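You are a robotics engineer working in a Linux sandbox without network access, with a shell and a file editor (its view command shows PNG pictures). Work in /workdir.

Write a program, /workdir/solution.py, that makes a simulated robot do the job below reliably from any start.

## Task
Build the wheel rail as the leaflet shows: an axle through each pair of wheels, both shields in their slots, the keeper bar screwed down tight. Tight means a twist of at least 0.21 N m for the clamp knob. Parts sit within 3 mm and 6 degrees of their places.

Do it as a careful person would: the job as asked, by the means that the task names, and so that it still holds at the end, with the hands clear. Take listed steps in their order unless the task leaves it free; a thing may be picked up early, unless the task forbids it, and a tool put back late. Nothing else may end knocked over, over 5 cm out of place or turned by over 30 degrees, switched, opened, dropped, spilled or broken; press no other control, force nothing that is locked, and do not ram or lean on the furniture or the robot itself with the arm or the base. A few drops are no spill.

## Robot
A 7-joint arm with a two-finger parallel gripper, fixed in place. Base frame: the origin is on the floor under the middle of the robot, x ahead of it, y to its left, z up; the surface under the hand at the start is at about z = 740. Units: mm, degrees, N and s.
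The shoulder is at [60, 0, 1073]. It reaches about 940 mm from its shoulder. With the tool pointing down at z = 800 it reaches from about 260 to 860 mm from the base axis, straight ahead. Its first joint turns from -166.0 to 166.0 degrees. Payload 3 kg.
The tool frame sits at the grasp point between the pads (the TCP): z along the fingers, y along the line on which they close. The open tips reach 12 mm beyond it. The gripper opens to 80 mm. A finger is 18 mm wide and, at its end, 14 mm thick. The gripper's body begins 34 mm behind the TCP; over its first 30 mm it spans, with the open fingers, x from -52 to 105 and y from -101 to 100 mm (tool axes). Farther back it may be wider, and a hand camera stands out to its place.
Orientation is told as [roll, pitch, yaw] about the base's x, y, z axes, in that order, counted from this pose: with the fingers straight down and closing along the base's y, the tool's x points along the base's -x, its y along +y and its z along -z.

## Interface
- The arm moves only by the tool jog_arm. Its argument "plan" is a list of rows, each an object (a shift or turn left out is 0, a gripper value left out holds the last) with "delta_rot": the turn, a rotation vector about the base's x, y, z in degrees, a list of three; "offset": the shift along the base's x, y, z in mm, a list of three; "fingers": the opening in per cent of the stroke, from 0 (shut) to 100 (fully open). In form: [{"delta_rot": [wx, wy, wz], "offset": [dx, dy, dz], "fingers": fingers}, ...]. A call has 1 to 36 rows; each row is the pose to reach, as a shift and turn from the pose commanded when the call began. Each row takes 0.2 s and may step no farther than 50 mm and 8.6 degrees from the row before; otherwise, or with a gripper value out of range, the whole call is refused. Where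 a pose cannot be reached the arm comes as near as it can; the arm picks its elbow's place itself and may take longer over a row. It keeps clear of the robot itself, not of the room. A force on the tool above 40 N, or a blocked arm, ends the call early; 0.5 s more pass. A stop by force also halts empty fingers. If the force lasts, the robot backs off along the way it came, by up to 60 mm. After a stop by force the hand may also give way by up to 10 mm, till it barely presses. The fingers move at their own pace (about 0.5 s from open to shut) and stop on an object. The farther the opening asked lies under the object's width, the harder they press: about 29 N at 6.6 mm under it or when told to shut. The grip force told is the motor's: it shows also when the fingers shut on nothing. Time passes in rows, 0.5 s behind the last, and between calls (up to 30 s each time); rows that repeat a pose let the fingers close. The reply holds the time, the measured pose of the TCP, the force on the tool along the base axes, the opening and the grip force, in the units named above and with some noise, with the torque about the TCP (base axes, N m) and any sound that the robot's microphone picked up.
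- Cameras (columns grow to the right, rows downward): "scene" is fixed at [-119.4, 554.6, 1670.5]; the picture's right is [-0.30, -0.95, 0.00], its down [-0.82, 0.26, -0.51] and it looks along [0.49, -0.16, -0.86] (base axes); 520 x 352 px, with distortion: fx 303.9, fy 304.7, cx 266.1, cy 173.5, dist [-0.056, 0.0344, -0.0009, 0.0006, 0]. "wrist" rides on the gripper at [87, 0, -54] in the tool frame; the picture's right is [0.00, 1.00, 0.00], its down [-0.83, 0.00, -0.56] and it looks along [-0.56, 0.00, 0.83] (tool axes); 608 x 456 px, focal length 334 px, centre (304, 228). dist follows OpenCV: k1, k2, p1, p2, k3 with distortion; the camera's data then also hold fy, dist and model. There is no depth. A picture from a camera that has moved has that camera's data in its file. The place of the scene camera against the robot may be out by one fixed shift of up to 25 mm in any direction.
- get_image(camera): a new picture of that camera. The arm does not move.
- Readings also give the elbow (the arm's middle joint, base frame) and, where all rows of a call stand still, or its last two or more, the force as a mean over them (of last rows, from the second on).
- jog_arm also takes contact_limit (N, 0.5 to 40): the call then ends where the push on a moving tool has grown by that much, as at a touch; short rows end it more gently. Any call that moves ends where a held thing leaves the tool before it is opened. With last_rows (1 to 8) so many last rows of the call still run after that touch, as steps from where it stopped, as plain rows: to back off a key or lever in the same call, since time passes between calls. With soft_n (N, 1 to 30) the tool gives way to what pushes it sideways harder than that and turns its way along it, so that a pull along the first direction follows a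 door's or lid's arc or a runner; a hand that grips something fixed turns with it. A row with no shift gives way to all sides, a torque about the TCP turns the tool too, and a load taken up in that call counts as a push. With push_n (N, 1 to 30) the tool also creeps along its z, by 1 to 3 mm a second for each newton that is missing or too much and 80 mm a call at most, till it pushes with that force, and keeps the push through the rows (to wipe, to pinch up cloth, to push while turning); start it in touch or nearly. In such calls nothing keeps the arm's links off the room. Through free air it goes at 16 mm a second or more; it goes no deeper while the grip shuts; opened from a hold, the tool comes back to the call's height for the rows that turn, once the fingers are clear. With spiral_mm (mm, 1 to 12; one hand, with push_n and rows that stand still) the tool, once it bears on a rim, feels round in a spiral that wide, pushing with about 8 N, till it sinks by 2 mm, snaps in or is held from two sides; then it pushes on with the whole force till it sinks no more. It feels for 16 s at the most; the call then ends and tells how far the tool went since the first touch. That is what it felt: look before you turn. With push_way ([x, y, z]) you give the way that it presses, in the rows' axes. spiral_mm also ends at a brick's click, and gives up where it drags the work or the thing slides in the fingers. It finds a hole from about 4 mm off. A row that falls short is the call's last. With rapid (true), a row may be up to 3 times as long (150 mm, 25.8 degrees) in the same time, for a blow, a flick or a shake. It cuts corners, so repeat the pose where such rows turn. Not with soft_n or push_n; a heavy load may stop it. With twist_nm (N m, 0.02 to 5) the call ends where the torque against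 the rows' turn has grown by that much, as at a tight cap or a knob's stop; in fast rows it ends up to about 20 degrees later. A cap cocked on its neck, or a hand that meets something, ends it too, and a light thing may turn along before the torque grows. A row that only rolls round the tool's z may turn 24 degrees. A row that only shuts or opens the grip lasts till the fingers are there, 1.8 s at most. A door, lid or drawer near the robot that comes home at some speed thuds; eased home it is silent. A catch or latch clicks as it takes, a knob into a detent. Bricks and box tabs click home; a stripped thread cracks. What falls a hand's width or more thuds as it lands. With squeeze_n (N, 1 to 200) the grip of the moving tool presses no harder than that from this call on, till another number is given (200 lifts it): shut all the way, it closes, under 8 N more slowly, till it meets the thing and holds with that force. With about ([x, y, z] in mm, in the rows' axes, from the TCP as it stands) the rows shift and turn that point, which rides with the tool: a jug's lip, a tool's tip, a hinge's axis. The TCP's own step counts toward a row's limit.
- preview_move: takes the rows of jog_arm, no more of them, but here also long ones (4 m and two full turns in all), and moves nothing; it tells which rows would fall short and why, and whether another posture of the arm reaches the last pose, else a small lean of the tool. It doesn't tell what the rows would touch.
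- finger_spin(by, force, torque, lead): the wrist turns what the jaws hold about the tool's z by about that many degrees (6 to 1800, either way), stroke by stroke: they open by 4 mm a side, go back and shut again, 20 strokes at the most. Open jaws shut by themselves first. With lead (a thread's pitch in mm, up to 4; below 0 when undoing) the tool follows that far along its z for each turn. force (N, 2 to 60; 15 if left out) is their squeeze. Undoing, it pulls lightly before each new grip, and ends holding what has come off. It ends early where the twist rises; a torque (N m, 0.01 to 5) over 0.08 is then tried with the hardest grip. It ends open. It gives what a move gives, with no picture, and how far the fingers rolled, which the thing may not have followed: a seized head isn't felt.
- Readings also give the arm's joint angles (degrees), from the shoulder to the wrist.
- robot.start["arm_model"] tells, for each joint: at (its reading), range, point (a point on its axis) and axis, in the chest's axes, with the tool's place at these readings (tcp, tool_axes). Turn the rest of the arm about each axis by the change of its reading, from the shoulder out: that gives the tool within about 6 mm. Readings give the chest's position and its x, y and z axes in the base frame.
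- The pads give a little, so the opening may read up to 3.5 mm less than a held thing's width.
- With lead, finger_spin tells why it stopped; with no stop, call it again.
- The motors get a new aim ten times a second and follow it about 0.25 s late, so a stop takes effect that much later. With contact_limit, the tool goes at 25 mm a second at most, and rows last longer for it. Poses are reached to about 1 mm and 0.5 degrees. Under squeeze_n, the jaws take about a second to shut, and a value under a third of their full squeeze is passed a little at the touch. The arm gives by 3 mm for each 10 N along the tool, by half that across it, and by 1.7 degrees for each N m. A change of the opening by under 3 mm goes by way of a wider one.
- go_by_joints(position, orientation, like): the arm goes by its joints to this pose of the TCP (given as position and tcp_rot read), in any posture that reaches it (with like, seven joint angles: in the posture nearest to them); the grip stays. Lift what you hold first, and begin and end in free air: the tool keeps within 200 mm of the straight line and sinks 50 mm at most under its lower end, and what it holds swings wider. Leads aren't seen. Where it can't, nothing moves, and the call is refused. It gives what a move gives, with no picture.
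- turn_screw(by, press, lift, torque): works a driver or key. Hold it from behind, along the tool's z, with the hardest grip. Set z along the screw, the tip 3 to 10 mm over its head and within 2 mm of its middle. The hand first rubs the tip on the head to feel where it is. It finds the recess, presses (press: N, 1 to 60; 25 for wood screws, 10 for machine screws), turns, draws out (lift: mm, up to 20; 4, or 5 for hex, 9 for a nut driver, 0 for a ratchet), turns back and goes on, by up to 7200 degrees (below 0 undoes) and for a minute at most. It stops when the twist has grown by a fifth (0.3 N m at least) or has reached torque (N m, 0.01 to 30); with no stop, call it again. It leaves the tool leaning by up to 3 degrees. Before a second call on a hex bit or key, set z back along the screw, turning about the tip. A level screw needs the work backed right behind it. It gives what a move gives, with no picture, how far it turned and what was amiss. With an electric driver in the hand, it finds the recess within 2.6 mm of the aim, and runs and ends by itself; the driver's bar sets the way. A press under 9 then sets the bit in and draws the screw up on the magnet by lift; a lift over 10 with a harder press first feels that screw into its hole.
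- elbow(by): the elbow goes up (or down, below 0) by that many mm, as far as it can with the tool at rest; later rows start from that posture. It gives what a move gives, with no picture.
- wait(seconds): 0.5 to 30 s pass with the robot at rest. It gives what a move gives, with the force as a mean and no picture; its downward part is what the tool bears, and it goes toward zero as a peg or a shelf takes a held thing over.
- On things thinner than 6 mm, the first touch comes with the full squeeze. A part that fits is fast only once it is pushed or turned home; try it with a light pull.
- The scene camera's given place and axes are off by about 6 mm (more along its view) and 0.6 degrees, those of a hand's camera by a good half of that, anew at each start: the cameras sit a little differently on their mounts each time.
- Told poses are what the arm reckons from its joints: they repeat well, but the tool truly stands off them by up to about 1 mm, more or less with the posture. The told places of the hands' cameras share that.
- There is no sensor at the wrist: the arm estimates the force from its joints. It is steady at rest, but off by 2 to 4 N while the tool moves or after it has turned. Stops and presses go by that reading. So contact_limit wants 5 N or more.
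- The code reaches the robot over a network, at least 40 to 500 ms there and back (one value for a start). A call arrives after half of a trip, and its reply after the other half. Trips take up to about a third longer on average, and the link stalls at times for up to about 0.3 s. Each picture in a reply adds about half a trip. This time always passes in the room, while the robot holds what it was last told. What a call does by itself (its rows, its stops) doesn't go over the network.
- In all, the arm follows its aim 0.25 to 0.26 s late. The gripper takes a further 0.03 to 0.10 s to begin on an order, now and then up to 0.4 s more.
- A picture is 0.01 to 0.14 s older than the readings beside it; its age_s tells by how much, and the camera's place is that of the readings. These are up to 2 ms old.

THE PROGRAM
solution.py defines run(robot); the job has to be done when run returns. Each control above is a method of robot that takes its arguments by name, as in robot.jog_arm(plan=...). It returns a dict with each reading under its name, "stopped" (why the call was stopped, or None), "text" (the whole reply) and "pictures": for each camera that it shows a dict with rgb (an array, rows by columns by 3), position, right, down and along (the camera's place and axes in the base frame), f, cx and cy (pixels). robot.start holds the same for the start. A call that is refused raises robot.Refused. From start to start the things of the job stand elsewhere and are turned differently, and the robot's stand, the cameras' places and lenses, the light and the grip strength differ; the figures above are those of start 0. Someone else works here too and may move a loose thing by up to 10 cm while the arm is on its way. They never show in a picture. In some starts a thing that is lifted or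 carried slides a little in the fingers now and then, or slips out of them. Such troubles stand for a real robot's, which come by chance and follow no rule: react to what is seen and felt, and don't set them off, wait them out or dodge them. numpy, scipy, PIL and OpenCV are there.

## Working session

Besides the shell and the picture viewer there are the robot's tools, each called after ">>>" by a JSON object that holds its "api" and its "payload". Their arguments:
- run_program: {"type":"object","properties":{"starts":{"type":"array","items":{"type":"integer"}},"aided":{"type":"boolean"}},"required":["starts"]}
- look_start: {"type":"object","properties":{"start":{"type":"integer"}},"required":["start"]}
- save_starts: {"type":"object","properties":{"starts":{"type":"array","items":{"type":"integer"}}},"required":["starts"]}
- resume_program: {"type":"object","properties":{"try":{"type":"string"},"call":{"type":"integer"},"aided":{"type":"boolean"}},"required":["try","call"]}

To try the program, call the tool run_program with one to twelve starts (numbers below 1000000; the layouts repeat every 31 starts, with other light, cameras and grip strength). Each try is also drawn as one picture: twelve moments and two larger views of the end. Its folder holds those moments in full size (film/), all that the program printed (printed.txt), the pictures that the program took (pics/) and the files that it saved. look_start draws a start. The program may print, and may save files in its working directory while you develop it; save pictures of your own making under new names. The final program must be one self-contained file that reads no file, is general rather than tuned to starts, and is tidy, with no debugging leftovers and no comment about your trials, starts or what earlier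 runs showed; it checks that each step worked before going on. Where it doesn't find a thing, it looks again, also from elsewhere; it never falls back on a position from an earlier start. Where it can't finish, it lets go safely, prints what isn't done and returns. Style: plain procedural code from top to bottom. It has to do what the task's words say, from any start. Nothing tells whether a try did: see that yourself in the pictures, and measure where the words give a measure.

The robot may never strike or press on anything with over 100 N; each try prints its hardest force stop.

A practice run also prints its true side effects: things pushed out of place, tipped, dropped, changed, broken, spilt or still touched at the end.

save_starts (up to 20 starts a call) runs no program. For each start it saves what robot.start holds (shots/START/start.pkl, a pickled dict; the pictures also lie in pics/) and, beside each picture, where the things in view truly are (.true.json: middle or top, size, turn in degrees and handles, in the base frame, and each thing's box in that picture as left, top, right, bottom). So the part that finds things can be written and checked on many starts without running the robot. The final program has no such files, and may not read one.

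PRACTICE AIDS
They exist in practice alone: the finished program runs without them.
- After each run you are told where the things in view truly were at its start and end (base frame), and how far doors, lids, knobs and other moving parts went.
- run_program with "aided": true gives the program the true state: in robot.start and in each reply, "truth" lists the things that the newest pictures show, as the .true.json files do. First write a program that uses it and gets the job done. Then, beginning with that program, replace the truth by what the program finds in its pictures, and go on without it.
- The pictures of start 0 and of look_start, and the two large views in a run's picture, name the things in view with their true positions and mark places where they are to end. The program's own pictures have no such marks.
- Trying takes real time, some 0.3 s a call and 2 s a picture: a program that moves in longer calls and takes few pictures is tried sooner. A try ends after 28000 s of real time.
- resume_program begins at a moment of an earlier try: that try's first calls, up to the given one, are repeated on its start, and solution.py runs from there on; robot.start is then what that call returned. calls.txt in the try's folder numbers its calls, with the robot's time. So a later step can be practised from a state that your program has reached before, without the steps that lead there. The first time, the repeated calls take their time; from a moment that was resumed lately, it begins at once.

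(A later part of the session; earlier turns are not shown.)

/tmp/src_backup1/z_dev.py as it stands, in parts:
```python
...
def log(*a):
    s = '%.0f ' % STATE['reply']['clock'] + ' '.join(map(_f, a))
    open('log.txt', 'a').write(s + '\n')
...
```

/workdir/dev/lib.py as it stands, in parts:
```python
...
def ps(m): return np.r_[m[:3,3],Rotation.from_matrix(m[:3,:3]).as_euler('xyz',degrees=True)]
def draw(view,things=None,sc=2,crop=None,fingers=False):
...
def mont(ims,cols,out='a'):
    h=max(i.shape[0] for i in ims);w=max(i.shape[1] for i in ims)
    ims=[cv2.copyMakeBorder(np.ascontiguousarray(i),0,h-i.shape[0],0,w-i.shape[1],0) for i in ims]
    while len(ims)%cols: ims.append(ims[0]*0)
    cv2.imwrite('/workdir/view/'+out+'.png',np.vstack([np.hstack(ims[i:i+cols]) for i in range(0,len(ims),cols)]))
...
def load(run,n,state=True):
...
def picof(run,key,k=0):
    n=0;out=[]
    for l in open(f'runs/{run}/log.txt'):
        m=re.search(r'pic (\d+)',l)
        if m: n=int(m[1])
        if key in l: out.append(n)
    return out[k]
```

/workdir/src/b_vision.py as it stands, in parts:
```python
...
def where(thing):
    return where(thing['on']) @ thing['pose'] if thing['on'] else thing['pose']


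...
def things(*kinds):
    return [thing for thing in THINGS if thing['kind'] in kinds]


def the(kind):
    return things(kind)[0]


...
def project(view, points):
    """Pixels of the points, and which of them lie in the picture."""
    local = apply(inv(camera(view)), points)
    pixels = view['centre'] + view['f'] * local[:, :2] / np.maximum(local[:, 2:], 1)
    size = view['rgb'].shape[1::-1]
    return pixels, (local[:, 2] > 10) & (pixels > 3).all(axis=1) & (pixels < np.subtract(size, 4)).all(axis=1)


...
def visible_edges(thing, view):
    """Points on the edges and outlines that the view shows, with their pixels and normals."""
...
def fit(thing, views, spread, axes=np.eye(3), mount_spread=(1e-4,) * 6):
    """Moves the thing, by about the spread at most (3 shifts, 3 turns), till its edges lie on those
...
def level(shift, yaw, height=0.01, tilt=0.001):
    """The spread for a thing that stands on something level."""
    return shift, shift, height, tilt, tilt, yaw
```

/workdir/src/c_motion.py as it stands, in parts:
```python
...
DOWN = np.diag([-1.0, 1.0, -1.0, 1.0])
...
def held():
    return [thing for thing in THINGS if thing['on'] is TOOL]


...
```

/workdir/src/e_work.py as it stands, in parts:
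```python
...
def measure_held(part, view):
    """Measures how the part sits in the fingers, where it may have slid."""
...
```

View /workdir/view/a.png

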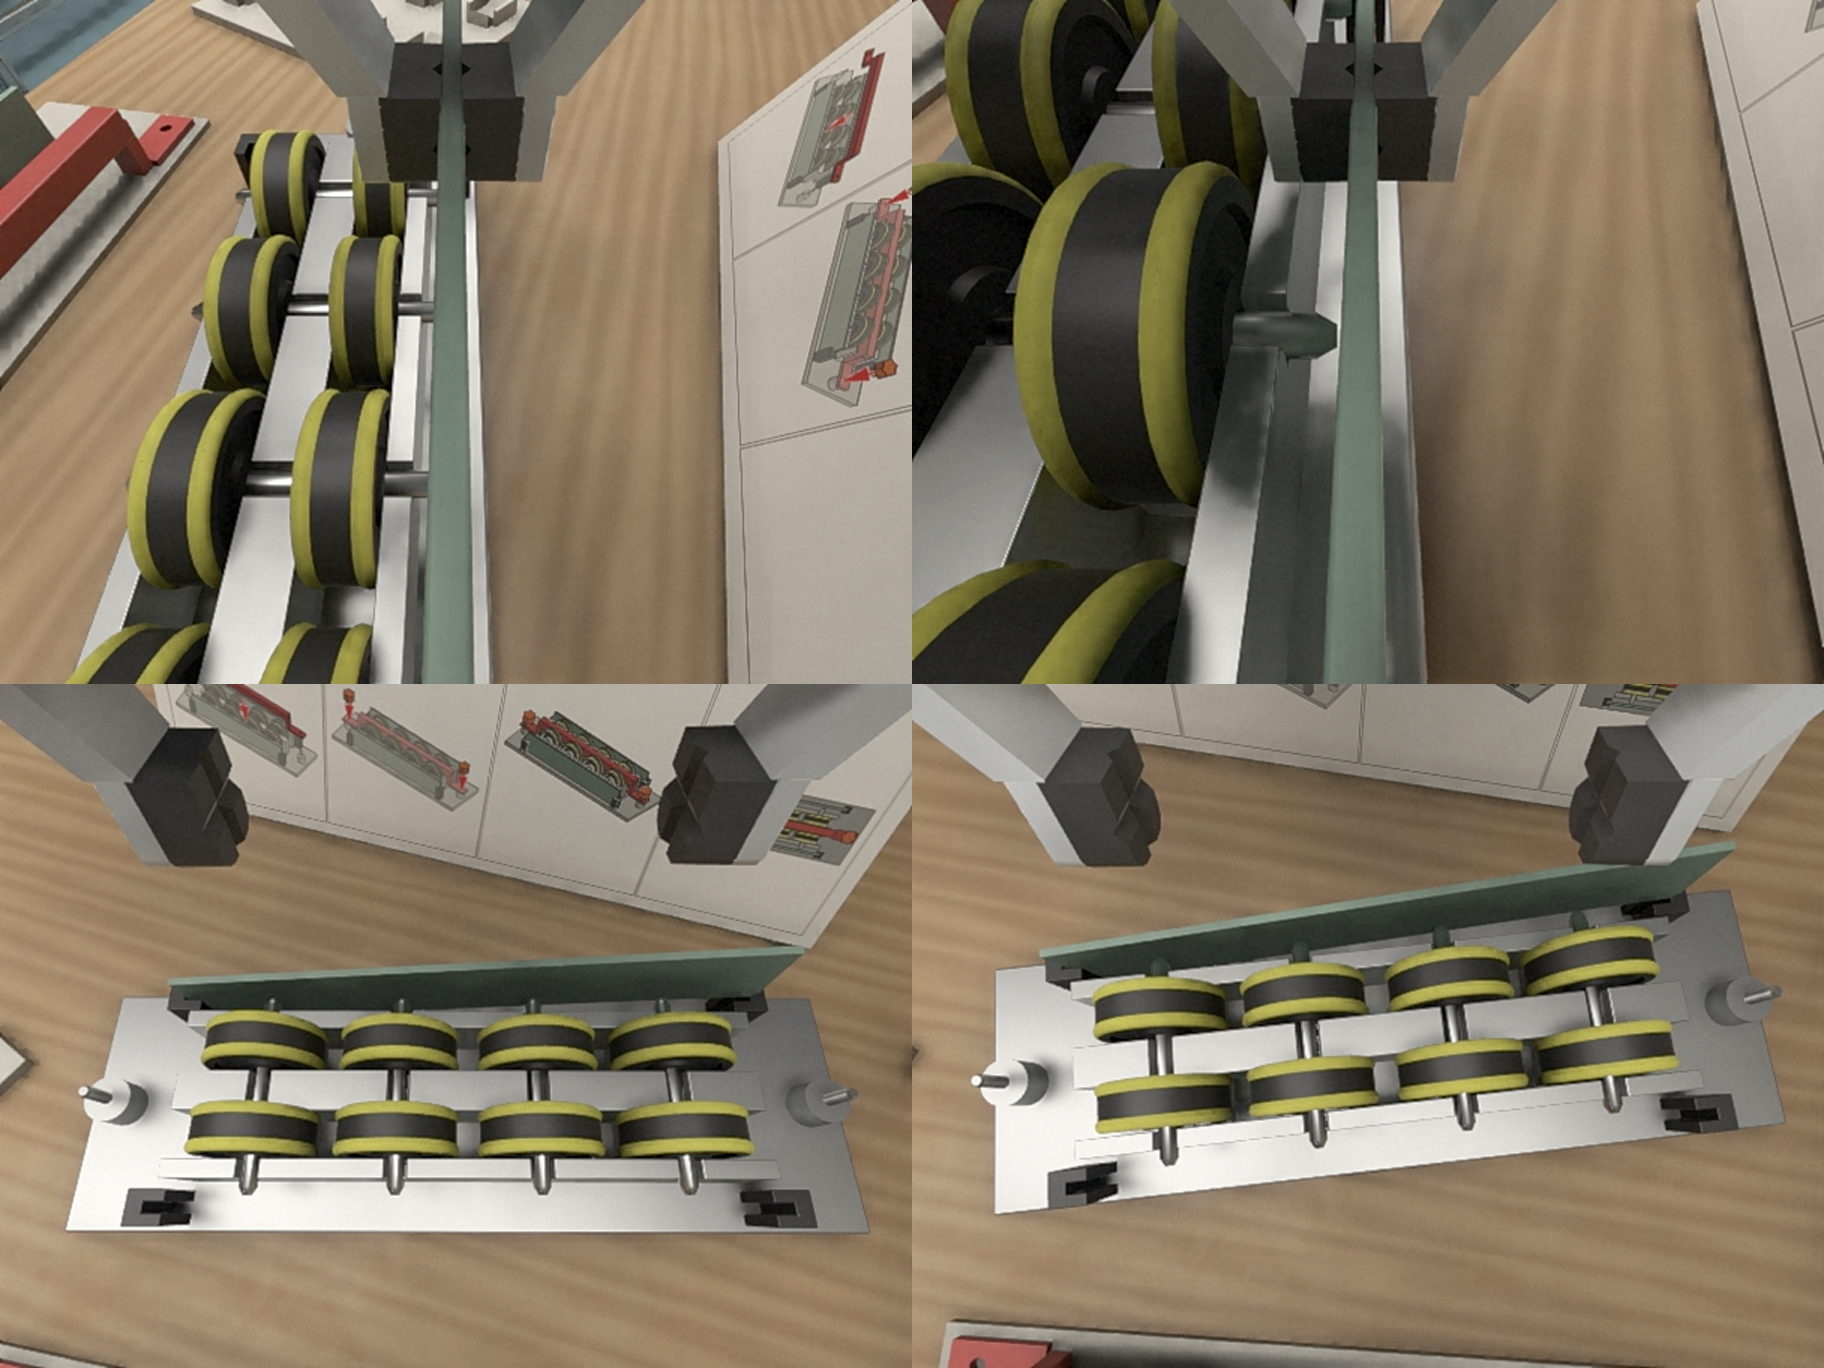

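```bash
cd /workdir; cat > dev/shields.py <<'E'
import glob,re,sys
for run in sorted(sum((glob.glob(f'runs/{n}_*') for n in sys.argv[1:]),[])):
    try: L=[l.strip() for l in open(run+'/log.txt') if '    .' not in l and 'pic' not in l]
    except: continue
    for i,l in enumerate(L):
        if 'gripped shield' in l:
            out=[run[5:]]
            pre=[re.search(r'\[(\S+) (\S+).* (\S+)\]',x).groups() for x in L[i-4:i] if 'measure shield' in x]
            out.append(' '.join(p[0] for p in pre))
            for m in L[i+1:i+14]:
                w=m.split()
                if w[1]=='rim': out.append('rim '+w[2])
                if w[1]=='entry': out.append('e '+w[2][1:]+' '+w[3]+' '+w[-1][:-1])
                if w[1]=='lowered': out.append('L'+w[3])
                if 'measure shield' in m: out.append('-> '+w[5][1:]+' '+w[6]+' '+w[7]); break
                if 'TROUBLE' in m: out.append('TROUBLE'); break
            print(' | '.join(out))
E
python dev/shields.py 025 026
```

```text
025_start23 | 0.26 -0.09 -0.02 -0.15 | rim -0.00 | e -0.43 0.47 0.29 | L-1.20 | -> 0.09 -0.53 0.52
025_start23 | -0.07 0.38 -0.06 -0.60 | rim 0.02 | e 0.32 -0.34 0.28 | L-1.38 | -> -0.59 -0.21 -0.35
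025_start25 | -0.50 0.64 0.01 0.01 | rim -0.19 | e 0.31 0.64 -0.27 | L-1.49 | -> 0.20 -0.04 0.09
025_start25 | -0.04 -0.13 0.10 0.48 | rim -0.39 | e 0.13 0.32 -0.12 | L-0.79 | -> 0.01 0.07 -0.01
025_start26 | 0.38 0.40 -0.20 -0.64 | rim -0.50 | e 0.03 0.09 0.09 | L2.70 | L0.00 | -> -0.09 -0.02 -0.45
025_start26 | 0.11 -0.33 -0.06 -0.07 | rim 0.12 | e 0.56 0.43 0.35 | L0.82 | -> -0.01 0.35 -0.51
025_start29 | 0.22 0.13 0.04 0.03 | rim 0.19 | e 0.09 0.65 -0.20 | L-1.01 | -> -0.41 -0.15 0.23
025_start29 | -0.11 0.16 -0.06 -0.04 | rim -0.08 | e 0.68 0.08 0.32 | L-0.98 | -> 0.16 0.05 0.62
025_start30 | 0.22 0.56 -0.14 -1.14 | rim -0.31 | e 0.23 0.68 -0.25 | L-1.01 | -> 0.25 -0.05 0.21
025_start30 | -0.17 -0.32 -0.10 -0.07 | rim 0.02 | e 0.47 0.15 0.26 | L-1.38 | -> 0.07 -0.36 0.33
025_start41 | 0.03 0.04 -0.06 0.44 | rim -0.12 | e 0.35 0.05 -0.10 | L-1.22 | -> 0.05 -0.53 -0.05
025_start41 | 0.02 -0.53 -0.09 0.01 | rim 0.00 | e -0.22 -0.17 -0.23 | L-0.50 | -> 0.25 0.17 -0.06
025_start47 | -2.68 -0.02 0.06 -0.00 | rim -0.10 | e -0.37 -0.04 0.11 | L-0.50 | -> -0.09 -0.41 -0.33
025_start47 | 0.20 0.31 0.06 0.21 | rim 0.06 | e 0.17 0.27 0.25 | L-1.14 | -> -0.26 0.50 0.22
026_start33 | 0.04 -0.25 -0.01 -0.10 | rim -0.20 | e -0.69 -0.08 -0.08 | L-1.50 | -> -0.15 -0.07 -0.01
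026_start33 | 0.11 -0.21 -0.04 -0.15 | rim -0.28 | e 0.12 0.59 -0.02 | L-0.88 | -> 0.15 0.18 -0.06
026_start35 | -0.10 -0.13 0.02 0.26 | rim -0.31 | e 0.72 -0.04 0.24 | L-1.21 | -> 0.05 -0.52 0.57
026_start35 | 0.14 -0.15 0.03 -0.11 | rim 0.13 | e -0.22 0.75 0.31 | L2.83 | -> 0.36 0.34 0.67
026_start40 | 0.31 0.52 -0.01 0.01 | rim -0.19 | e -0.04 0.11 0.18 | L-0.19 | -> -0.13 -0.30 -0.39
026_start40 | -0.14 0.43 -0.00 0.01 | rim -0.28 | e 0.27 0.01 -0.07 | L-0.78 | -> -0.27 -0.51 0.32
026_start42 | 0.05 0.08 -0.05 -0.09 | rim 0.40 | e -0.39 0.19 0.01 | L-1.20 | -> -0.09 -0.79 0.44
026_start42 | 0.05 0.10 -0.03 -0.06 | rim -0.66 | e 0.31 0.28 0.03 | L-1.26 | -> 0.07 -0.54 0.45
026_start43 | -0.39 0.05 -0.06 0.09 | rim -0.31 | e 0.79 0.47 -0.28 | L-1.41 | -> -0.13 -0.19 0.31
026_start43 | 0.47 0.15 -0.08 0.03 | rim -0.17 | e -0.04 0.26 -0.09 | L-1.17 | -> -0.41 0.02 0.72
026_start44 | 0.25 -0.12 0.01 -0.20 | rim 0.09 | e -0.21 0.28 0.27 | L-0.71 | -> -0.40 -0.46 0.59
026_start44 | -0.06 -0.33 -0.02 -0.04 | rim 0.31 | e 0.55 0.55 -0.09 | L-0.39 | -> 0.08 -0.16 0.93
026_start45 | 0.16 0.26 0.00 -0.03 | rim 0.03 | e -0.18 -0.38 0.29 | L-1.57 | -> -0.06 0.13 0.47
026_start45 | -0.04 0.31 0.03 0.01 | rim -0.31 | e -0.11 -0.17 0.30 | L-1.01 | -> 0.23 -0.23 0.35
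026_start48 | 0.30 0.45 0.03 -0.55 | rim 0.29 | e -0.16 0.15 -0.26 | L-1.01 | -> 0.45 -0.35 0.35
026_start48 | -0.10 -0.06 -0.04 -0.19 | rim 0.13 | e -0.30 0.56 -0.01 | L-0.97 | -> -0.01 0.23 0.47
026_start49 | -0.19 -0.70 -0.05 0.04 | rim -0.01 | e -0.36 -0.03 0.04 | L3.69 | L3.39 | L3.29 | L3.29 | TROUBLE
026_start49 | 0.02 0.78 | TROUBLE
026_start49 | 0.64 0.00 -0.10 -0.00 | TROUBLE
026_start49 | 0.97 0.00 -0.57 -0.00 | TROUBLE
026_start49 | 0.58 0.00 -0.03 -0.00 | TROUBLE
026_start53 | -0.07 -0.17 0.02 0.07 | rim -0.41 | e 0.18 -0.05 0.26 | L3.39 | L2.89 | L2.69 | L2.69 | TROUBLE
026_start53 | -0.09 -0.39 0.01 -0.03 | rim -0.28 | e 0.46 0.35 0.05 | L4.02 | L3.82 | L3.52 | L3.62 | TROUBLE
026_start55 | 0.00 -0.41 -0.02 -0.15 | rim -0.12 | e -0.08 -0.31 0.03 | L-1.42 | -> 0.44 -0.44 0.03
026_start55 | -0.04 -0.50 -0.12 0.02 | rim 0.01 | e 0.28 0.78 0.31 | L-1.09 | -> -0.21 -0.16 -0.66
026_start83 | 0.23 0.06 -0.02 -0.08 | rim -0.29 | e 0.35 0.16 0.09 | L-0.89 | -> 0.31 -0.12 0.05
026_start83 | -0.27 0.01 -0.03 -0.23 | rim 4.43 | e 0.13 0.30 -0.11 | L-0.87 | -> -0.19 -0.13 -0.00
```

```bash
cd /workdir; n=$(grep -n "gripped shield" runs/026_start53/log.txt | head -1 | cut -d: -f1); tail -n +$n runs/026_start53/log.txt | head -42 | cut -c1-150; for r in 026_start35 025_start26; do grep -B3 -A3 "lowered 1.80 2\." runs/$r/log.txt | cut -c1-150; done
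```

```text
493 gripped shield 3.50 [-0.18 -0.13 0.21] [313.8 44.3 787.9 89.2 0.00 -0.00] True
494     . 4  [284.8 219.2 808.1] [0.22 0.11 0.17] [0.22 -0.08 -0.04] [-0.8, 1.8, -1.1] 0.14 3.50 21.40 [69, 2, -22, 170, 8, 6, -95] 
497     . 12  [513.7 425.1 881.4] [0.14 0.55 -0.60] [-0.05 -0.05 -0.09] [0.0, 0.2, 0.0] 0.03 3.50 20.50 [64, 28, -22, 111, 15, 43, -112] 
497   pic 74
497 measure frame 0.81 1.00 [0.77 -0.06 0.00 0.00 -0.00 0.17]
499     . 3  [516.8 427.9 837.0] [-0.05 -0.38 -0.21] [-0.21 0.06 0.34] [1.1, -0.1, 0.8] 0.04 3.50 21.00 [62, 33, -19, 109, 16, 39, -113] 
502     . 13 {'contact_limit': 7} [516.5 428.5 822.8] [-0.35 0.22 11.6] [-0.16 0.14 0.24] [-0.5, 2.8, 1.2] -0.05 3.50 21.20 [61, 35, -18, 109, 17, 38,
502 rim -0.41
502     . 2  [517.5 428.1 825.7] [0.65 -0.18 -0.10] [-0.16 0.14 -0.26] [-2.2, 1.5, -0.3] -0.05 3.50 21.00 [61, 35, -18, 109, 17, 38, -113] 
504     . 2  [514.2 424.1 826.1] [0.16 -0.05 0.30] [-0.16 0.14 -0.26] [-1.2, -0.2, -0.3] -0.04 3.50 20.90 [61, 34, -18, 110, 17, 37, -113] 
504 entry [0.18 -0.05 -22.8 -0.21 -0.03 0.26]
509     . 25 {'contact_limit': 14} [515.5 423.9 819.6] [-0.34 -0.25 0.30] [0.20 0.14 -0.16] [-2.4, 1.5, -1.9] 0.09 3.50 20.60 [60, 35, -17, 110, 17, 3
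511     . 5 {'contact_limit': 7} [513.4 425.1 806.7] [-0.64 0.95 4.39] [0.03 -0.47 -0.06] [-4.4, 2.7, 4.6] 0.03 3.50 20.30 [60, 36, -17, 110, 17, 35, 
511 lowered 1.80 3.39
516     . 25 {'contact_limit': 14} [513.6 425.5 806.2] [-1.64 1.35 3.50] [0.04 0.25 0.04] [-6.9, 1.9, 6.2] -0.10 3.50 20.60 [59, 36, -16, 110, 17, 35,
517     . 1 {'contact_limit': 7} [513.6 425.5 806.2] [-0.44 1.35 3.89] [0.12 0.19 0.04] [-6.9, 1.2, 8.4] -0.02 3.50 21.30 [59, 36, -16, 110, 17, 35, -
517 lowered 1.20 2.89
523     . 25 {'contact_limit': 14} [513.4 425.5 806.0] [-2.64 1.35 3.80] [0.10 0.33 0.04] [-8.9, 2.7, 9.1] -0.09 3.50 20.90 [58, 36, -15, 109, 16, 35,
524     . 1 {'contact_limit': 7} [513.3 425.5 806.0] [-0.74 1.35 3.69] [0.18 0.28 0.04] [-6.8, 2.1, 8.3] -0.02 3.50 21.00 [58, 36, -15, 110, 16, 35, -
524 lowered 2 2.69
527     . 25 {'contact_limit': 14} [513.4 425.3 806.3] [-3.64 1.15 4.30] [0.04 0.25 -0.06] [-6.0, -1.0, 1.8] 0.05 3.50 21.20 [58, 36, -15, 110, 16, 35
529     . 2 {'contact_limit': 7} [513.2 425.4 806.0] [-0.84 1.25 3.69] [0.10 0.33 -0.06] [-0.6, -0.4, 0.1] 0.00 3.50 21.00 [58, 36, -15, 110, 16, 35, 
529 lowered 3 2.69
529 TROUBLE the shield does not go into its slots [513.2 425.4 806.0 179.9 0.30 -34.3] 3.50
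529   pic 75
531     . 6  [514.3 424.3 882.3] [0.26 0.15 0.30] [0.06 -0.25 -0.06] [0.9, -1.2, 0.1] -0.02 3.50 21.80 [59, 27, -17, 111, 11, 42, -110] 
531   pic 76
531 measure frame 0.81 1.00 [-0.09 -0.25 -0.00 0.00 -0.00 -0.01]
532     . 3  [516.9 428.1 837.4] [0.26 -0.02 0.19] [-0.10 -0.14 -0.05] [2.4, -1.4, 0.6] 0.01 3.50 21.10 [59, 33, -16, 109, 14, 38, -111] 
535     . 14 {'contact_limit': 7} [516.9 428.2 822.6] [0.26 0.08 11.4] [0.12 0.19 -0.05] [1.2, 1.7, 1.1] -0.04 3.50 21.40 [58, 35, -15, 109, 14, 37, -
535 rim -0.61
536     . 2  [516.6 427.1 825.4] [-0.04 -1.02 -0.20] [0.06 -0.25 -0.05] [0.4, 0.3, -0.1] -0.02 3.50 20.80 [58, 34, -15, 110, 14, 37, -111] 
537     . 2  [513.7 423.8 826.1] [-0.13 -0.19 0.50] [0.06 -0.25 -0.05] [1.0, 0.2, -0.8] 0.03 3.50 20.90 [58, 33, -15, 111, 14, 36, -111] 
537 entry [0.01 0.22 -22.8 0.19 0.17 0.05]
542     . 25 {'contact_limit': 14} [515.9 423.3 819.3] [0.27 -0.69 0.20] [-0.21 0.06 0.05] [-1.1, 1.3, -1.9] 0.07 3.50 21.40 [57, 34, -15, 110, 14, 36
544     . 5 {'contact_limit': 7} [513.6 424.1 802.1] [-0.23 0.11 -0.21] [-0.21 0.06 0.15] [-0.7, 0.8, 0.4] -0.07 3.50 21.00 [57, 36, -14, 110, 14, 35,
544 lowered 1.80 -1.21
546     . 3  [513.5 424.2 802.3] [-0.33 0.21 -0.01] [-0.21 0.06 0.15] [-0.8, -0.1, -0.4] -0.05 8.90 0.00 [57, 36, -14, 110, 14, 35, -112] 
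550     . 17  [513.9 425.7 922.3] [-0.05 -0.29 -0.39] [-0.15 0.32 0.16] [-0.9, 0.3, 2.8] -0.08 79.90 0.00 [69, 43, -34, 81, 15, 86, -21] 
550   pic 77
550 measure frame 0.82 1.00 [-0.23 0.28 -0.00 0.00 -0.00 -0.06]
550 measure shield 0.99 1.00 [-0.10 -0.27 0.55 0.33 -0.09 0.10]
400 entry [-0.22 0.75 -22.9 -0.22 -0.03 0.31]
406     . 25 {'contact_limit': 14} [539.6 421.6 819.2] [-0.26 -0.74 -0.40] [-0.38 0.35 -0.21] [-0.4, -0.1, 0.6] 0.05 3.40 31.00 [59, 37, -19, 105, 18,
408     . 5 {'contact_limit': 7} [537.0 423.5 805.9] [-1.06 1.16 3.83] [-0.53 -0.30 -0.01] [-2.6, 0.1, -1.2] 0.03 3.40 31.30 [59, 39, -18, 106, 18, 37
408 lowered 1.80 2.83
409     . 3  [538.3 422.3 806.5] [1.30 -1.20 0.60] [0.44 -0.10 0.00] [0.9, 0.3, -0.4] 0.14 8.50 0.00 [59, 39, -18, 106, 18, 37, -111] 
413     . 17  [577.8 477.9 940.6] [0.88 -1.31 0.09] [0.51 -0.16 0.14] [0.7, 2.7, 0.0] -0.03 79.60 0.10 [64, 51, -34, 65, 22, 84, -18] 
413   pic 53
395 entry [0.03 0.09 -22.1 -0.32 0.20 0.09]
401     . 25 {'contact_limit': 14} [496.1 444.3 818.0] [-0.44 -0.59 0.10] [-0.08 0.08 0.11] [-4.1, -1.2, -0.3] 0.00 3.50 24.20 [29, 35, 16, 110, -15, 
403     . 5 {'contact_limit': 7} [493.8 446.0 804.7] [-0.94 1.11 3.70] [-0.02 -0.27 0.11] [-2.4, 1.8, 1.2] -0.09 3.50 23.90 [30, 36, 15, 110, -16, 35,
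403 lowered 1.80 2.70
409     . 25 {'contact_limit': 14} [494.2 446.3 804.6] [-1.74 1.41 3.90] [0.20 0.36 0.21] [-7.5, 3.1, 8.3] -0.10 3.50 23.70 [29, 37, 16, 109, -16, 35,
410     . 1 {'contact_limit': 7} [494.4 445.8 802.0] [-0.34 0.91 1.00] [0.64 0.78 0.11] [-3.7, 3.3, 2.8] -0.11 3.50 23.40 [29, 37, 16, 109, -15, 35, -
410 lowered 1.20 0.00
```

```bash
cd /workdir; python - <<'E'
exec(open('dev/lib.py').read())
ims=[]
for run,k in (('026_start53',0),('026_start53',1),('026_start49',0)):
    n=picof(run,'does not go into its slots',k)+1
    v=load(run,n); fr=the('frame'); print(ps(inv(where(fr))@v['tool']))
    ims.append(draw(v,[],sc=1.5))
    print(fit(fr,[v],level(3,1,2)), ps(inv(where(fr))@v['tool']))
    for w in things('wheel'):
        if len(visible_edges(w,v)[0])>50:
            print(' wheel',fit(w,[v],level(3,1,0.3)),ps(inv(v['tool']@DOWN)@where(w)))
mont(ims,2)
E
```

```text
[ -1.21  51.11  66.4  179.77   0.29  -0.13]
0.75 [ -1.14  51.37  65.76 179.77   0.29  -0.11]
 wheel 0.8407079646017699 [ 31.72  71.04 -22.86   0.23  -0.28 179.78]
 wheel 0.6101694915254238 [ -32.95   71.24  -22.54    0.23   -0.29 -179.77]
 wheel 0.9166666666666666 [  30.48   30.94  -22.74    0.23   -0.29 -179.91]
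 wheel 0.6241610738255033 [ -32.98   30.88  -22.31    0.23   -0.29 -179.88]
 wheel 0.7213114754098361 [ -96.99   30.84  -22.11    0.23   -0.29 -179.9 ]
[ -0.95 -49.77  67.22 179.6   -0.07   0.06]
0.8245614035087719 [ -0.91 -49.89  66.74 179.6   -0.07   0.05]
 wheel 0.8490566037735849 [ 31.37 -31.01 -23.18   0.4    0.07 179.85]
 wheel 0.5987261146496815 [-32.52 -31.11 -23.14   0.4    0.07 179.99]
 wheel 0.8095238095238095 [-96.66 -31.04 -23.35   0.4    0.07 179.95]
 wheel 0.896551724137931 [  32.31  -70.08  -22.86    0.4     0.07 -179.93]
 wheel 0.625 [-32.77 -70.15 -22.96   0.4    0.07 179.69]
[ -1.4   51.49  66.29 179.96   0.34   0.05]
0.8058823529411765 [ -1.04  51.42  65.95 179.96   0.34   0.06]
 wheel 0.5915492957746479 [ 32.54  71.22 -22.83   0.04  -0.34 179.8 ]
 wheel 0.68 [-96.84  31.48 -22.09   0.04  -0.34 179.98]
 wheel 0.7843137254901961 [  31.36   31.06  -22.84    0.04   -0.34 -179.87]
 wheel 0.4473684210526316 [ -33.01   31.27  -22.35    0.04   -0.34 -179.79]
```

View /workdir/view/a.png

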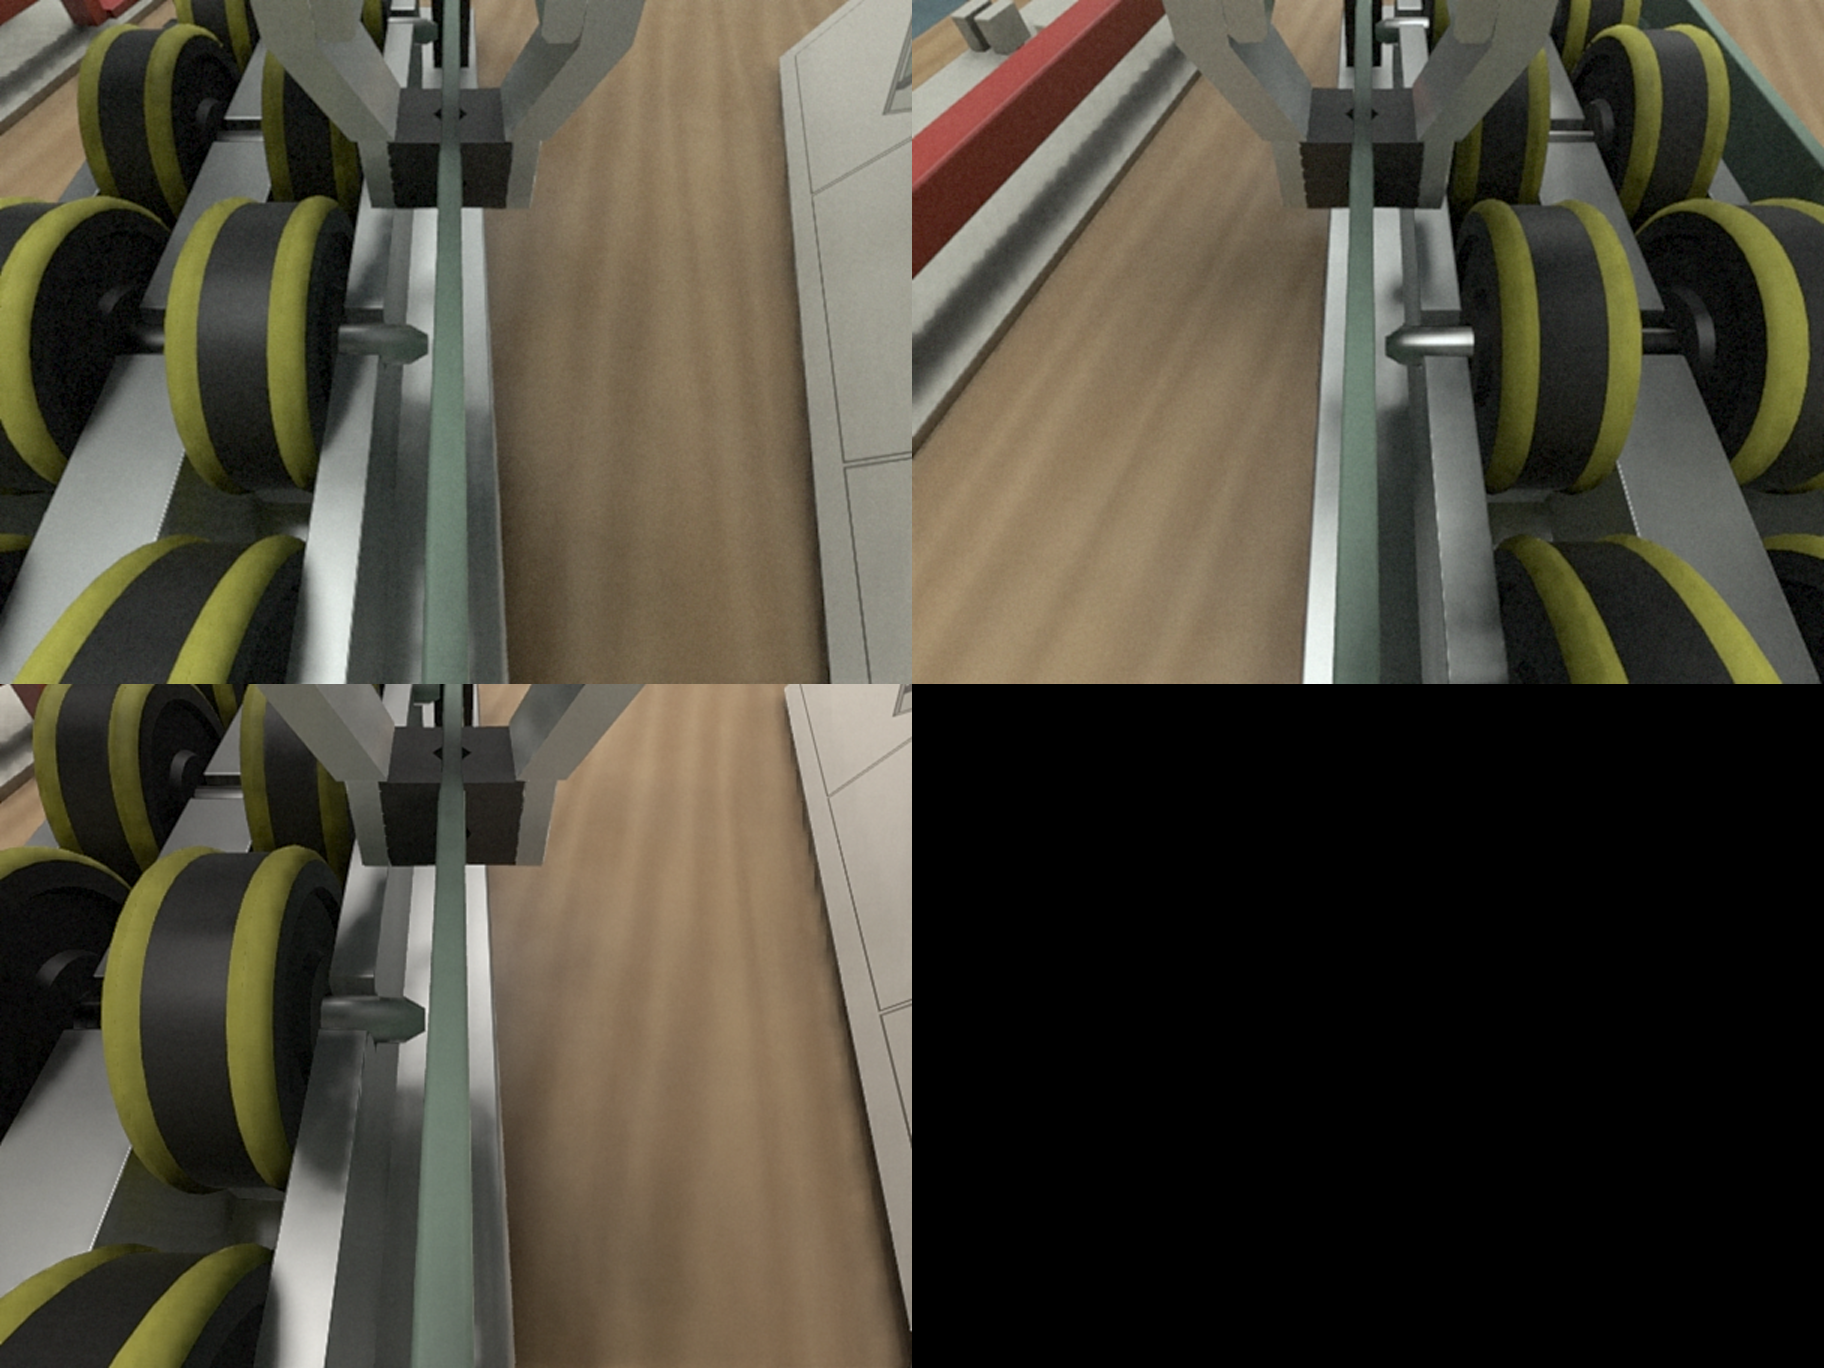

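```bash
cd /workdir; for r in 026_start48 026_start83; do n=$(grep -n "==== DONE 15" runs/$r/log.txt | head -1 | cut -d: -f1); tail -n +$n runs/$r/log.txt | grep -v "    \. \|spun\|turned\|fallen knob\|measure frame\|measure .* tray\|measure axle board" | cut -c1-130; done
```

```text
420 ==== DONE 15 keeper
423   pic 58
423 measure knob 0.62 1.00 [-1.77 0.56 -0.00 -0.00 -0.00 -0.68]
427 straightened [50.3, 37.3, -46.6, 93.8, 22.3, 87.2, -15.7] [13.7, 28.1, -1.2, 94.5, 0.7, 83.5, -0.4]
429   pic 59
429 measure knob 0.76 1.00 [-0.00 -0.17 -1.57 0.06 0.05 -0.26]
434 gripped knob 0.00 [0.03 -0.02 -0.00] [522.1 12.8 760.7 47.0 -0.00 -0.08] True
435 TROUBLE the fingers did not get the knob [569.2 115.6 760.6 -179.8 0.00 -120.2] 38.90
435   pic 60
439   pic 61
441   pic 62
443   pic 63
452   pic 64
454   pic 65
456   pic 66
456 sought knob True [583.5 198.4 740.5 -0.16 -0.88 0.06]
468   pic 67
468 measure knob 0.68 1.00 [0.04 -0.02 0.00 0.01 -0.07 0.02]
470   pic 68
470 measure knob 0.67 1.00 [-0.06 0.15 -0.26 0.09 0.04 -0.68]
475 gripped knob 24.90 [0.19 -0.37 -0.06] [559.5 20.8 762.3 38.6 -0.38 -0.83] True
481   pic 69
481 held knob 0.30 [-0.00 0.03 -0.48] [0.00 0.01 -0.00] [0.30 0.02 0.06 0.20 0.21]
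482 entry [-0.49 0.29 -8.44 -0.11 -0.01 -0.06]
484 lowered 0.00 0.34
622 released 0.09
626   pic 70
626 measure knob 0.22 1.00 [-0.03 -1.33 -3.62 0.00 -0.00 -5.03]
626 TROUBLE the knob is not where it should be [401.9 651.3 862.1 -179.9 -15.1 -118.2] 80.10
626   pic 71
628   pic 72
630   pic 73
632   pic 74
632 sought knob True [391.7 631.6 773.8 0.49 -1.75 32.4]
649 released -0.06
652   pic 75
652 measure knob 0.24 1.00 [0.27 -1.16 -4.96 0.00 -0.00 -4.05]
652 TROUBLE the knob is not where it should be [401.8 650.9 862.8 179.8 -15.0 -117.7] 79.90
652   pic 76
654   pic 77
656   pic 78
658   pic 79
658 sought knob True [391.5 631.4 774.2 0.28 -1.46 32.5]
675 released -0.21
679   pic 80
679 measure knob 0.18 1.00 [-0.74 -1.15 -1.39 0.00 0.00 -17.3]
679 TROUBLE the knob is not where it should be [401.8 650.3 862.2 -179.9 -15.2 -118.2] 79.90
679   pic 81
681   pic 82
683   pic 83
685   pic 84
685 sought knob True [391.4 631.2 774.0 0.35 -1.27 31.3]
702 released -0.11
706   pic 85
706 measure knob 0.41 1.00 [-0.49 -1.00 -3.17 -0.00 0.00 14.2]
706 ==== DONE 16 knob
711   pic 86
711 measure knob 0.63 1.00 [-1.44 0.46 -0.00 0.00 0.00 -1.67]
714   pic 87
714 measure knob 0.72 1.00 [0.05 0.32 -2.50 0.04 0.09 -0.49]
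719 gripped knob 24.90 [0.03 -0.35 0.04] [584.5 3.62 760.7 33.2 0.01 -0.10] True
725   pic 88
725 held knob 0.39 [-0.00 0.02 9.31] [-0.00 0.00 0.03] [0.10 0.07 0.28 0.39 0.34]
727 entry [0.03 0.12 -7.93 -0.01 -0.01 0.07]
729 lowered 0.00 0.33
868 released 0.14
872   pic 89
872 measure knob 0.70 1.00 [0.35 0.18 -0.24 0.00 0.00 -26.0]
872 ==== DONE 17 knob
573 ==== DONE 15 keeper
576   pic 76
576 measure knob 0.91 1.00 [-0.22 -0.35 -0.00 0.00 -0.00 -2.22]
579   pic 77
579 measure knob 0.84 1.00 [-0.12 -0.01 -0.61 -0.01 0.05 0.93]
584 gripped knob 24.70 [-0.40 0.49 -0.40] [707.2 25.2 761.9 29.5 0.04 -0.04] True
591   pic 78
591 held knob 0.42 [-0.00 -0.07 -0.55] [-0.00 0.01 0.03] [0.42 0.16 0.13 0.31 0.41]
593 entry [-0.12 0.14 -8.24 0.01 -0.03 0.26]
595 lowered 0.00 0.14
738 released -0.14
742   pic 79
742 measure knob 0.22 1.00 [-0.77 -1.13 -2.26 -0.00 -0.00 -16.0]
742 TROUBLE the knob is not where it should be [333.7 671.6 873.9 -179.6 -15.1 -112.6] 80.10
742   pic 80
745   pic 81
747   pic 82
750   pic 83
750 sought knob True [328.0 657.1 773.6 -0.10 -0.20 97.5]
768 released -0.20
772   pic 84
772 measure knob 0.44 1.00 [-0.76 -0.57 -0.11 0.00 0.00 16.0]
772 ==== DONE 16 knob
777   pic 85
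777 measure knob 0.92 1.00 [-0.33 0.34 -0.00 -0.00 0.00 0.57]
780   pic 86
780 measure knob 0.87 1.00 [-0.08 0.13 -0.21 0.10 0.02 -0.11]
786 gripped knob 24.70 [0.26 0.57 -0.37] [751.8 11.2 761.8 65.9 -0.02 -0.10] True
791   pic 87
791 held knob 0.49 [-0.00 -0.04 -0.86] [0.00 0.01 0.03] [0.49 0.14 0.17 0.37 0.38]
793 entry [-0.13 0.18 -8.13 -0.19 -0.13 0.04]
795 lowered 0.00 -0.17
940 released -0.13
944   pic 88
944 measure knob 0.31 1.00 [-1.05 0.23 1.62 -0.00 -0.00 -14.2]
944 ==== DONE 17 knob
```

```bash
cd /workdir; python - <<'E'
exec(open('dev/lib.py').read())
ims=[]
for run,n in (('026_start48',69),('026_start48',88),('026_start83',78)):
    v=load(run,n); k=held()[0]; measure_held(k,v)
    ims.append(draw(v,[],sc=3,crop=(200,60,400,220)));ims.append(draw(v,[k],sc=3,crop=(200,60,400,220)))
ims=ims[::2]+ims[1::2]
for run,n in (('026_start48',70),('026_start83',79),('026_start83',88)):
    v=load(run,n); k=min(things('knob'),key=lambda t:norm((where(t)-v['tool'])[:2,3])); p=project(v,where(k)[None,:3,3])[0][0]; x,y=608-p[0],456-p[1]
    ims.append(draw(v,[k],sc=4,crop=(x-75,y-60,x+75,y+60)))
mont(ims,3)
E
grep -h "held knob" runs/02[56]*/log.txt | cut -c1-100
```

```text
held knob 0.3 [-0.    0.03 -0.48] [ 0.    0.01 -0.  ] [0.3  0.02 0.06 0.2  0.21]
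held knob 0.39 [-0.    0.02  9.31] [-0.    0.    0.03] [0.1  0.07 0.28 0.39 0.34]
held knob 0.42 [-0.   -0.07 -0.55] [-0.    0.01  0.03] [0.42 0.16 0.13 0.31 0.41]
495 held knob 0.53 [-0.00 0.01 -0.52] [0.00 0.01 -0.00] [0.53 0.10 0.13 0.25 0.27]
664 held knob 0.51 [0.00 0.03 -0.52] [0.00 0.00 -0.01] [0.51 0.10 0.09 0.26 0.27]
435 held knob 0.40 [-0.00 0.03 -1.97] [0.00 0.00 -0.02] [0.40 0.04 0.09 0.27 0.25]
593 held knob 0.37 [-0.00 0.05 -0.96] [-0.00 0.01 -0.00] [0.37 0.09 0.08 0.24 0.19]
505 held knob 0.59 [-0.00 -0.04 -0.94] [-0.00 0.00 -0.01] [0.59 0.13 0.18 0.30 0.32]
680 held knob 0.61 [-0.15 0.02 -0.87] [0.00 0.01 0.01] [0.61 0.19 0.18 0.29 0.31]
438 held knob 0.46 [-0.00 -0.02 -0.31] [0.00 0.00 -0.01] [0.46 0.19 0.16 0.26 0.31]
597 held knob 0.46 [-0.00 -0.04 -1.06] [-0.00 0.00 -0.00] [0.46 0.09 0.09 0.27 0.24]
460 held knob 0.41 [-0.00 -0.04 -1.24] [0.00 0.00 -0.01] [0.41 0.10 0.13 0.29 0.29]
620 held knob 0.46 [-0.00 0.01 0.17] [0.00 0.01 0.01] [0.46 0.39 0.13 0.29 0.28]
485 held knob 0.56 [-0.00 -0.05 0.31] [-0.00 0.00 0.02] [0.56 0.33 0.14 0.21 0.26]
654 held knob 0.49 [-0.00 -0.06 -0.69] [0.00 0.01 0.01] [0.49 0.16 0.19 0.37 0.36]
554 held knob 0.33 [-0.00 0.01 -0.94] [0.00 0.00 -0.00] [0.33 0.16 0.15 0.26 0.31]
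576 held knob 0.23 [0.00 0.08 1.06] [0.00 -0.00 0.01] [0.23 0.20 0.05 -0.00 0.12]
602 held knob 0.26 [-0.00 0.05 1.03] [0.00 -0.00 0.01] [0.26 0.23 0.05 -0.02 0.13]
626 held knob 0.34 [-0.00 0.09 0.86] [0.00 -0.00 0.01] [0.34 0.29 0.11 0.13 0.09]
647 held knob 0.35 [-0.00 0.04 -1.47] [-0.00 0.00 -0.00] [0.35 0.16 0.20 0.31 0.31]
809 held knob 0.26 [-0.00 0.02 -0.51] [0.00 0.00 -0.00] [0.26 0.07 0.11 0.18 0.20]
811 held knob 0.20 [-0.00 0.06 -1.44] [0.00 0.00 0.01] [0.20 0.07 0.03 0.14 0.18]
814 held knob 0.39 [-0.00 0.08 -2.22] [0.00 0.00 -0.05] [0.39 0.04 0.01 0.16 0.12]
838 held knob 0.34 [-0.00 0.05 -1.97] [-0.00 0.00 0.01] [0.34 0.09 0.05 0.21 0.22]
488 held knob 0.49 [-0.00 -0.03 -1.43] [-0.00 0.01 -0.01] [0.49 0.17 0.20 0.42 0.39]
656 held knob 0.49 [-0.00 -0.05 -1.90] [-0.00 0.00 -0.01] [0.49 0.11 0.11 0.26 0.26]
464 held knob 0.48 [-0.00 0.01 -0.36] [0.00 0.00 -0.01] [0.48 0.43 0.16 0.21 0.21]
634 held knob 0.50 [-0.00 0.04 -0.36] [0.00 0.00 -0.01] [0.50 0.24 0.23 0.46 0.42]
447 held knob 0.58 [-0.00 0.00 -0.47] [-0.00 0.00 0.02] [0.58 0.10 0.13 0.26 0.33]
499 held knob 0.46 [-0.00 0.12 -0.92] [0.00 0.00 -0.00] [0.46 0.05 0.03 0.28 0.25]
675 held knob 0.41 [-0.00 0.06 -0.00] [0.00 0.01 0.00] [0.41 0.27 0.08 0.20 0.20]
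461 held knob 0.61 [0.00 0.01 -0.92] [0.00 0.00 0.04] [0.61 0.20 0.23 0.23 0.25]
626 held knob 0.62 [-0.69 0.01 -1.48] [0.01 -0.00 0.02] [0.62 0.32 0.27 0.32 0.32]
526 held knob 0.41 [-0.00 -0.02 -0.79] [0.00 0.00 -0.01] [0.41 0.09 0.07 0.20 0.25]
702 held knob 0.48 [-0.00 0.01 -0.82] [0.00 0.01 -0.01] [0.48 0.21 0.11 0.26 0.28]
444 held knob 0.42 [-0.00 0.02 -1.35] [0.00 0.00 0.02] [0.42 0.15 0.18 0.28 0.28]
611 held knob 0.47 [0.30 0.01 1.69] [-0.00 0.00 -0.01] [0.47 0.40 0.10 0.08 0.25]
481 held knob 0.30 [-0.00 0.03 -0.48] [0.00 0.01 -0.00] [0.30 0.02 0.06 0.20 0.21]
725 held knob 0.39 [-0.00 0.02 9.31] [-0.00 0.00 0.03] [0.10 0.07 0.28 0.39 0.34]
666 held knob 0.39 [-0.00 0.05 -1.60] [0.00 0.01 0.01] [0.39 0.10 0.09 0.16 0.20]
832 held knob 0.51 [-0.00 0.04 0.03] [-0.00 -0.00 0.02] [0.51 0.18 0.21 0.37 0.32]
431 held knob 0.37 [-0.00 0.01 -0.97] [0.00 0.00 -0.00] [0.37 0.13 0.15 0.23 0.26]
587 held knob 0.46 [-0.00 -0.00 -0.66] [-0.00 0.01 -0.01] [0.46 0.12 0.10 0.31 0.32]
591 held knob 0.42 [-0.00 -0.07 -0.55] [-0.00 0.01 0.03] [0.42 0.16 0.13 0.31 0.41]
791 held knob 0.49 [-0.00 -0.04 -0.86] [0.00 0.01 0.03] [0.49 0.14 0.17 0.37 0.38]
```

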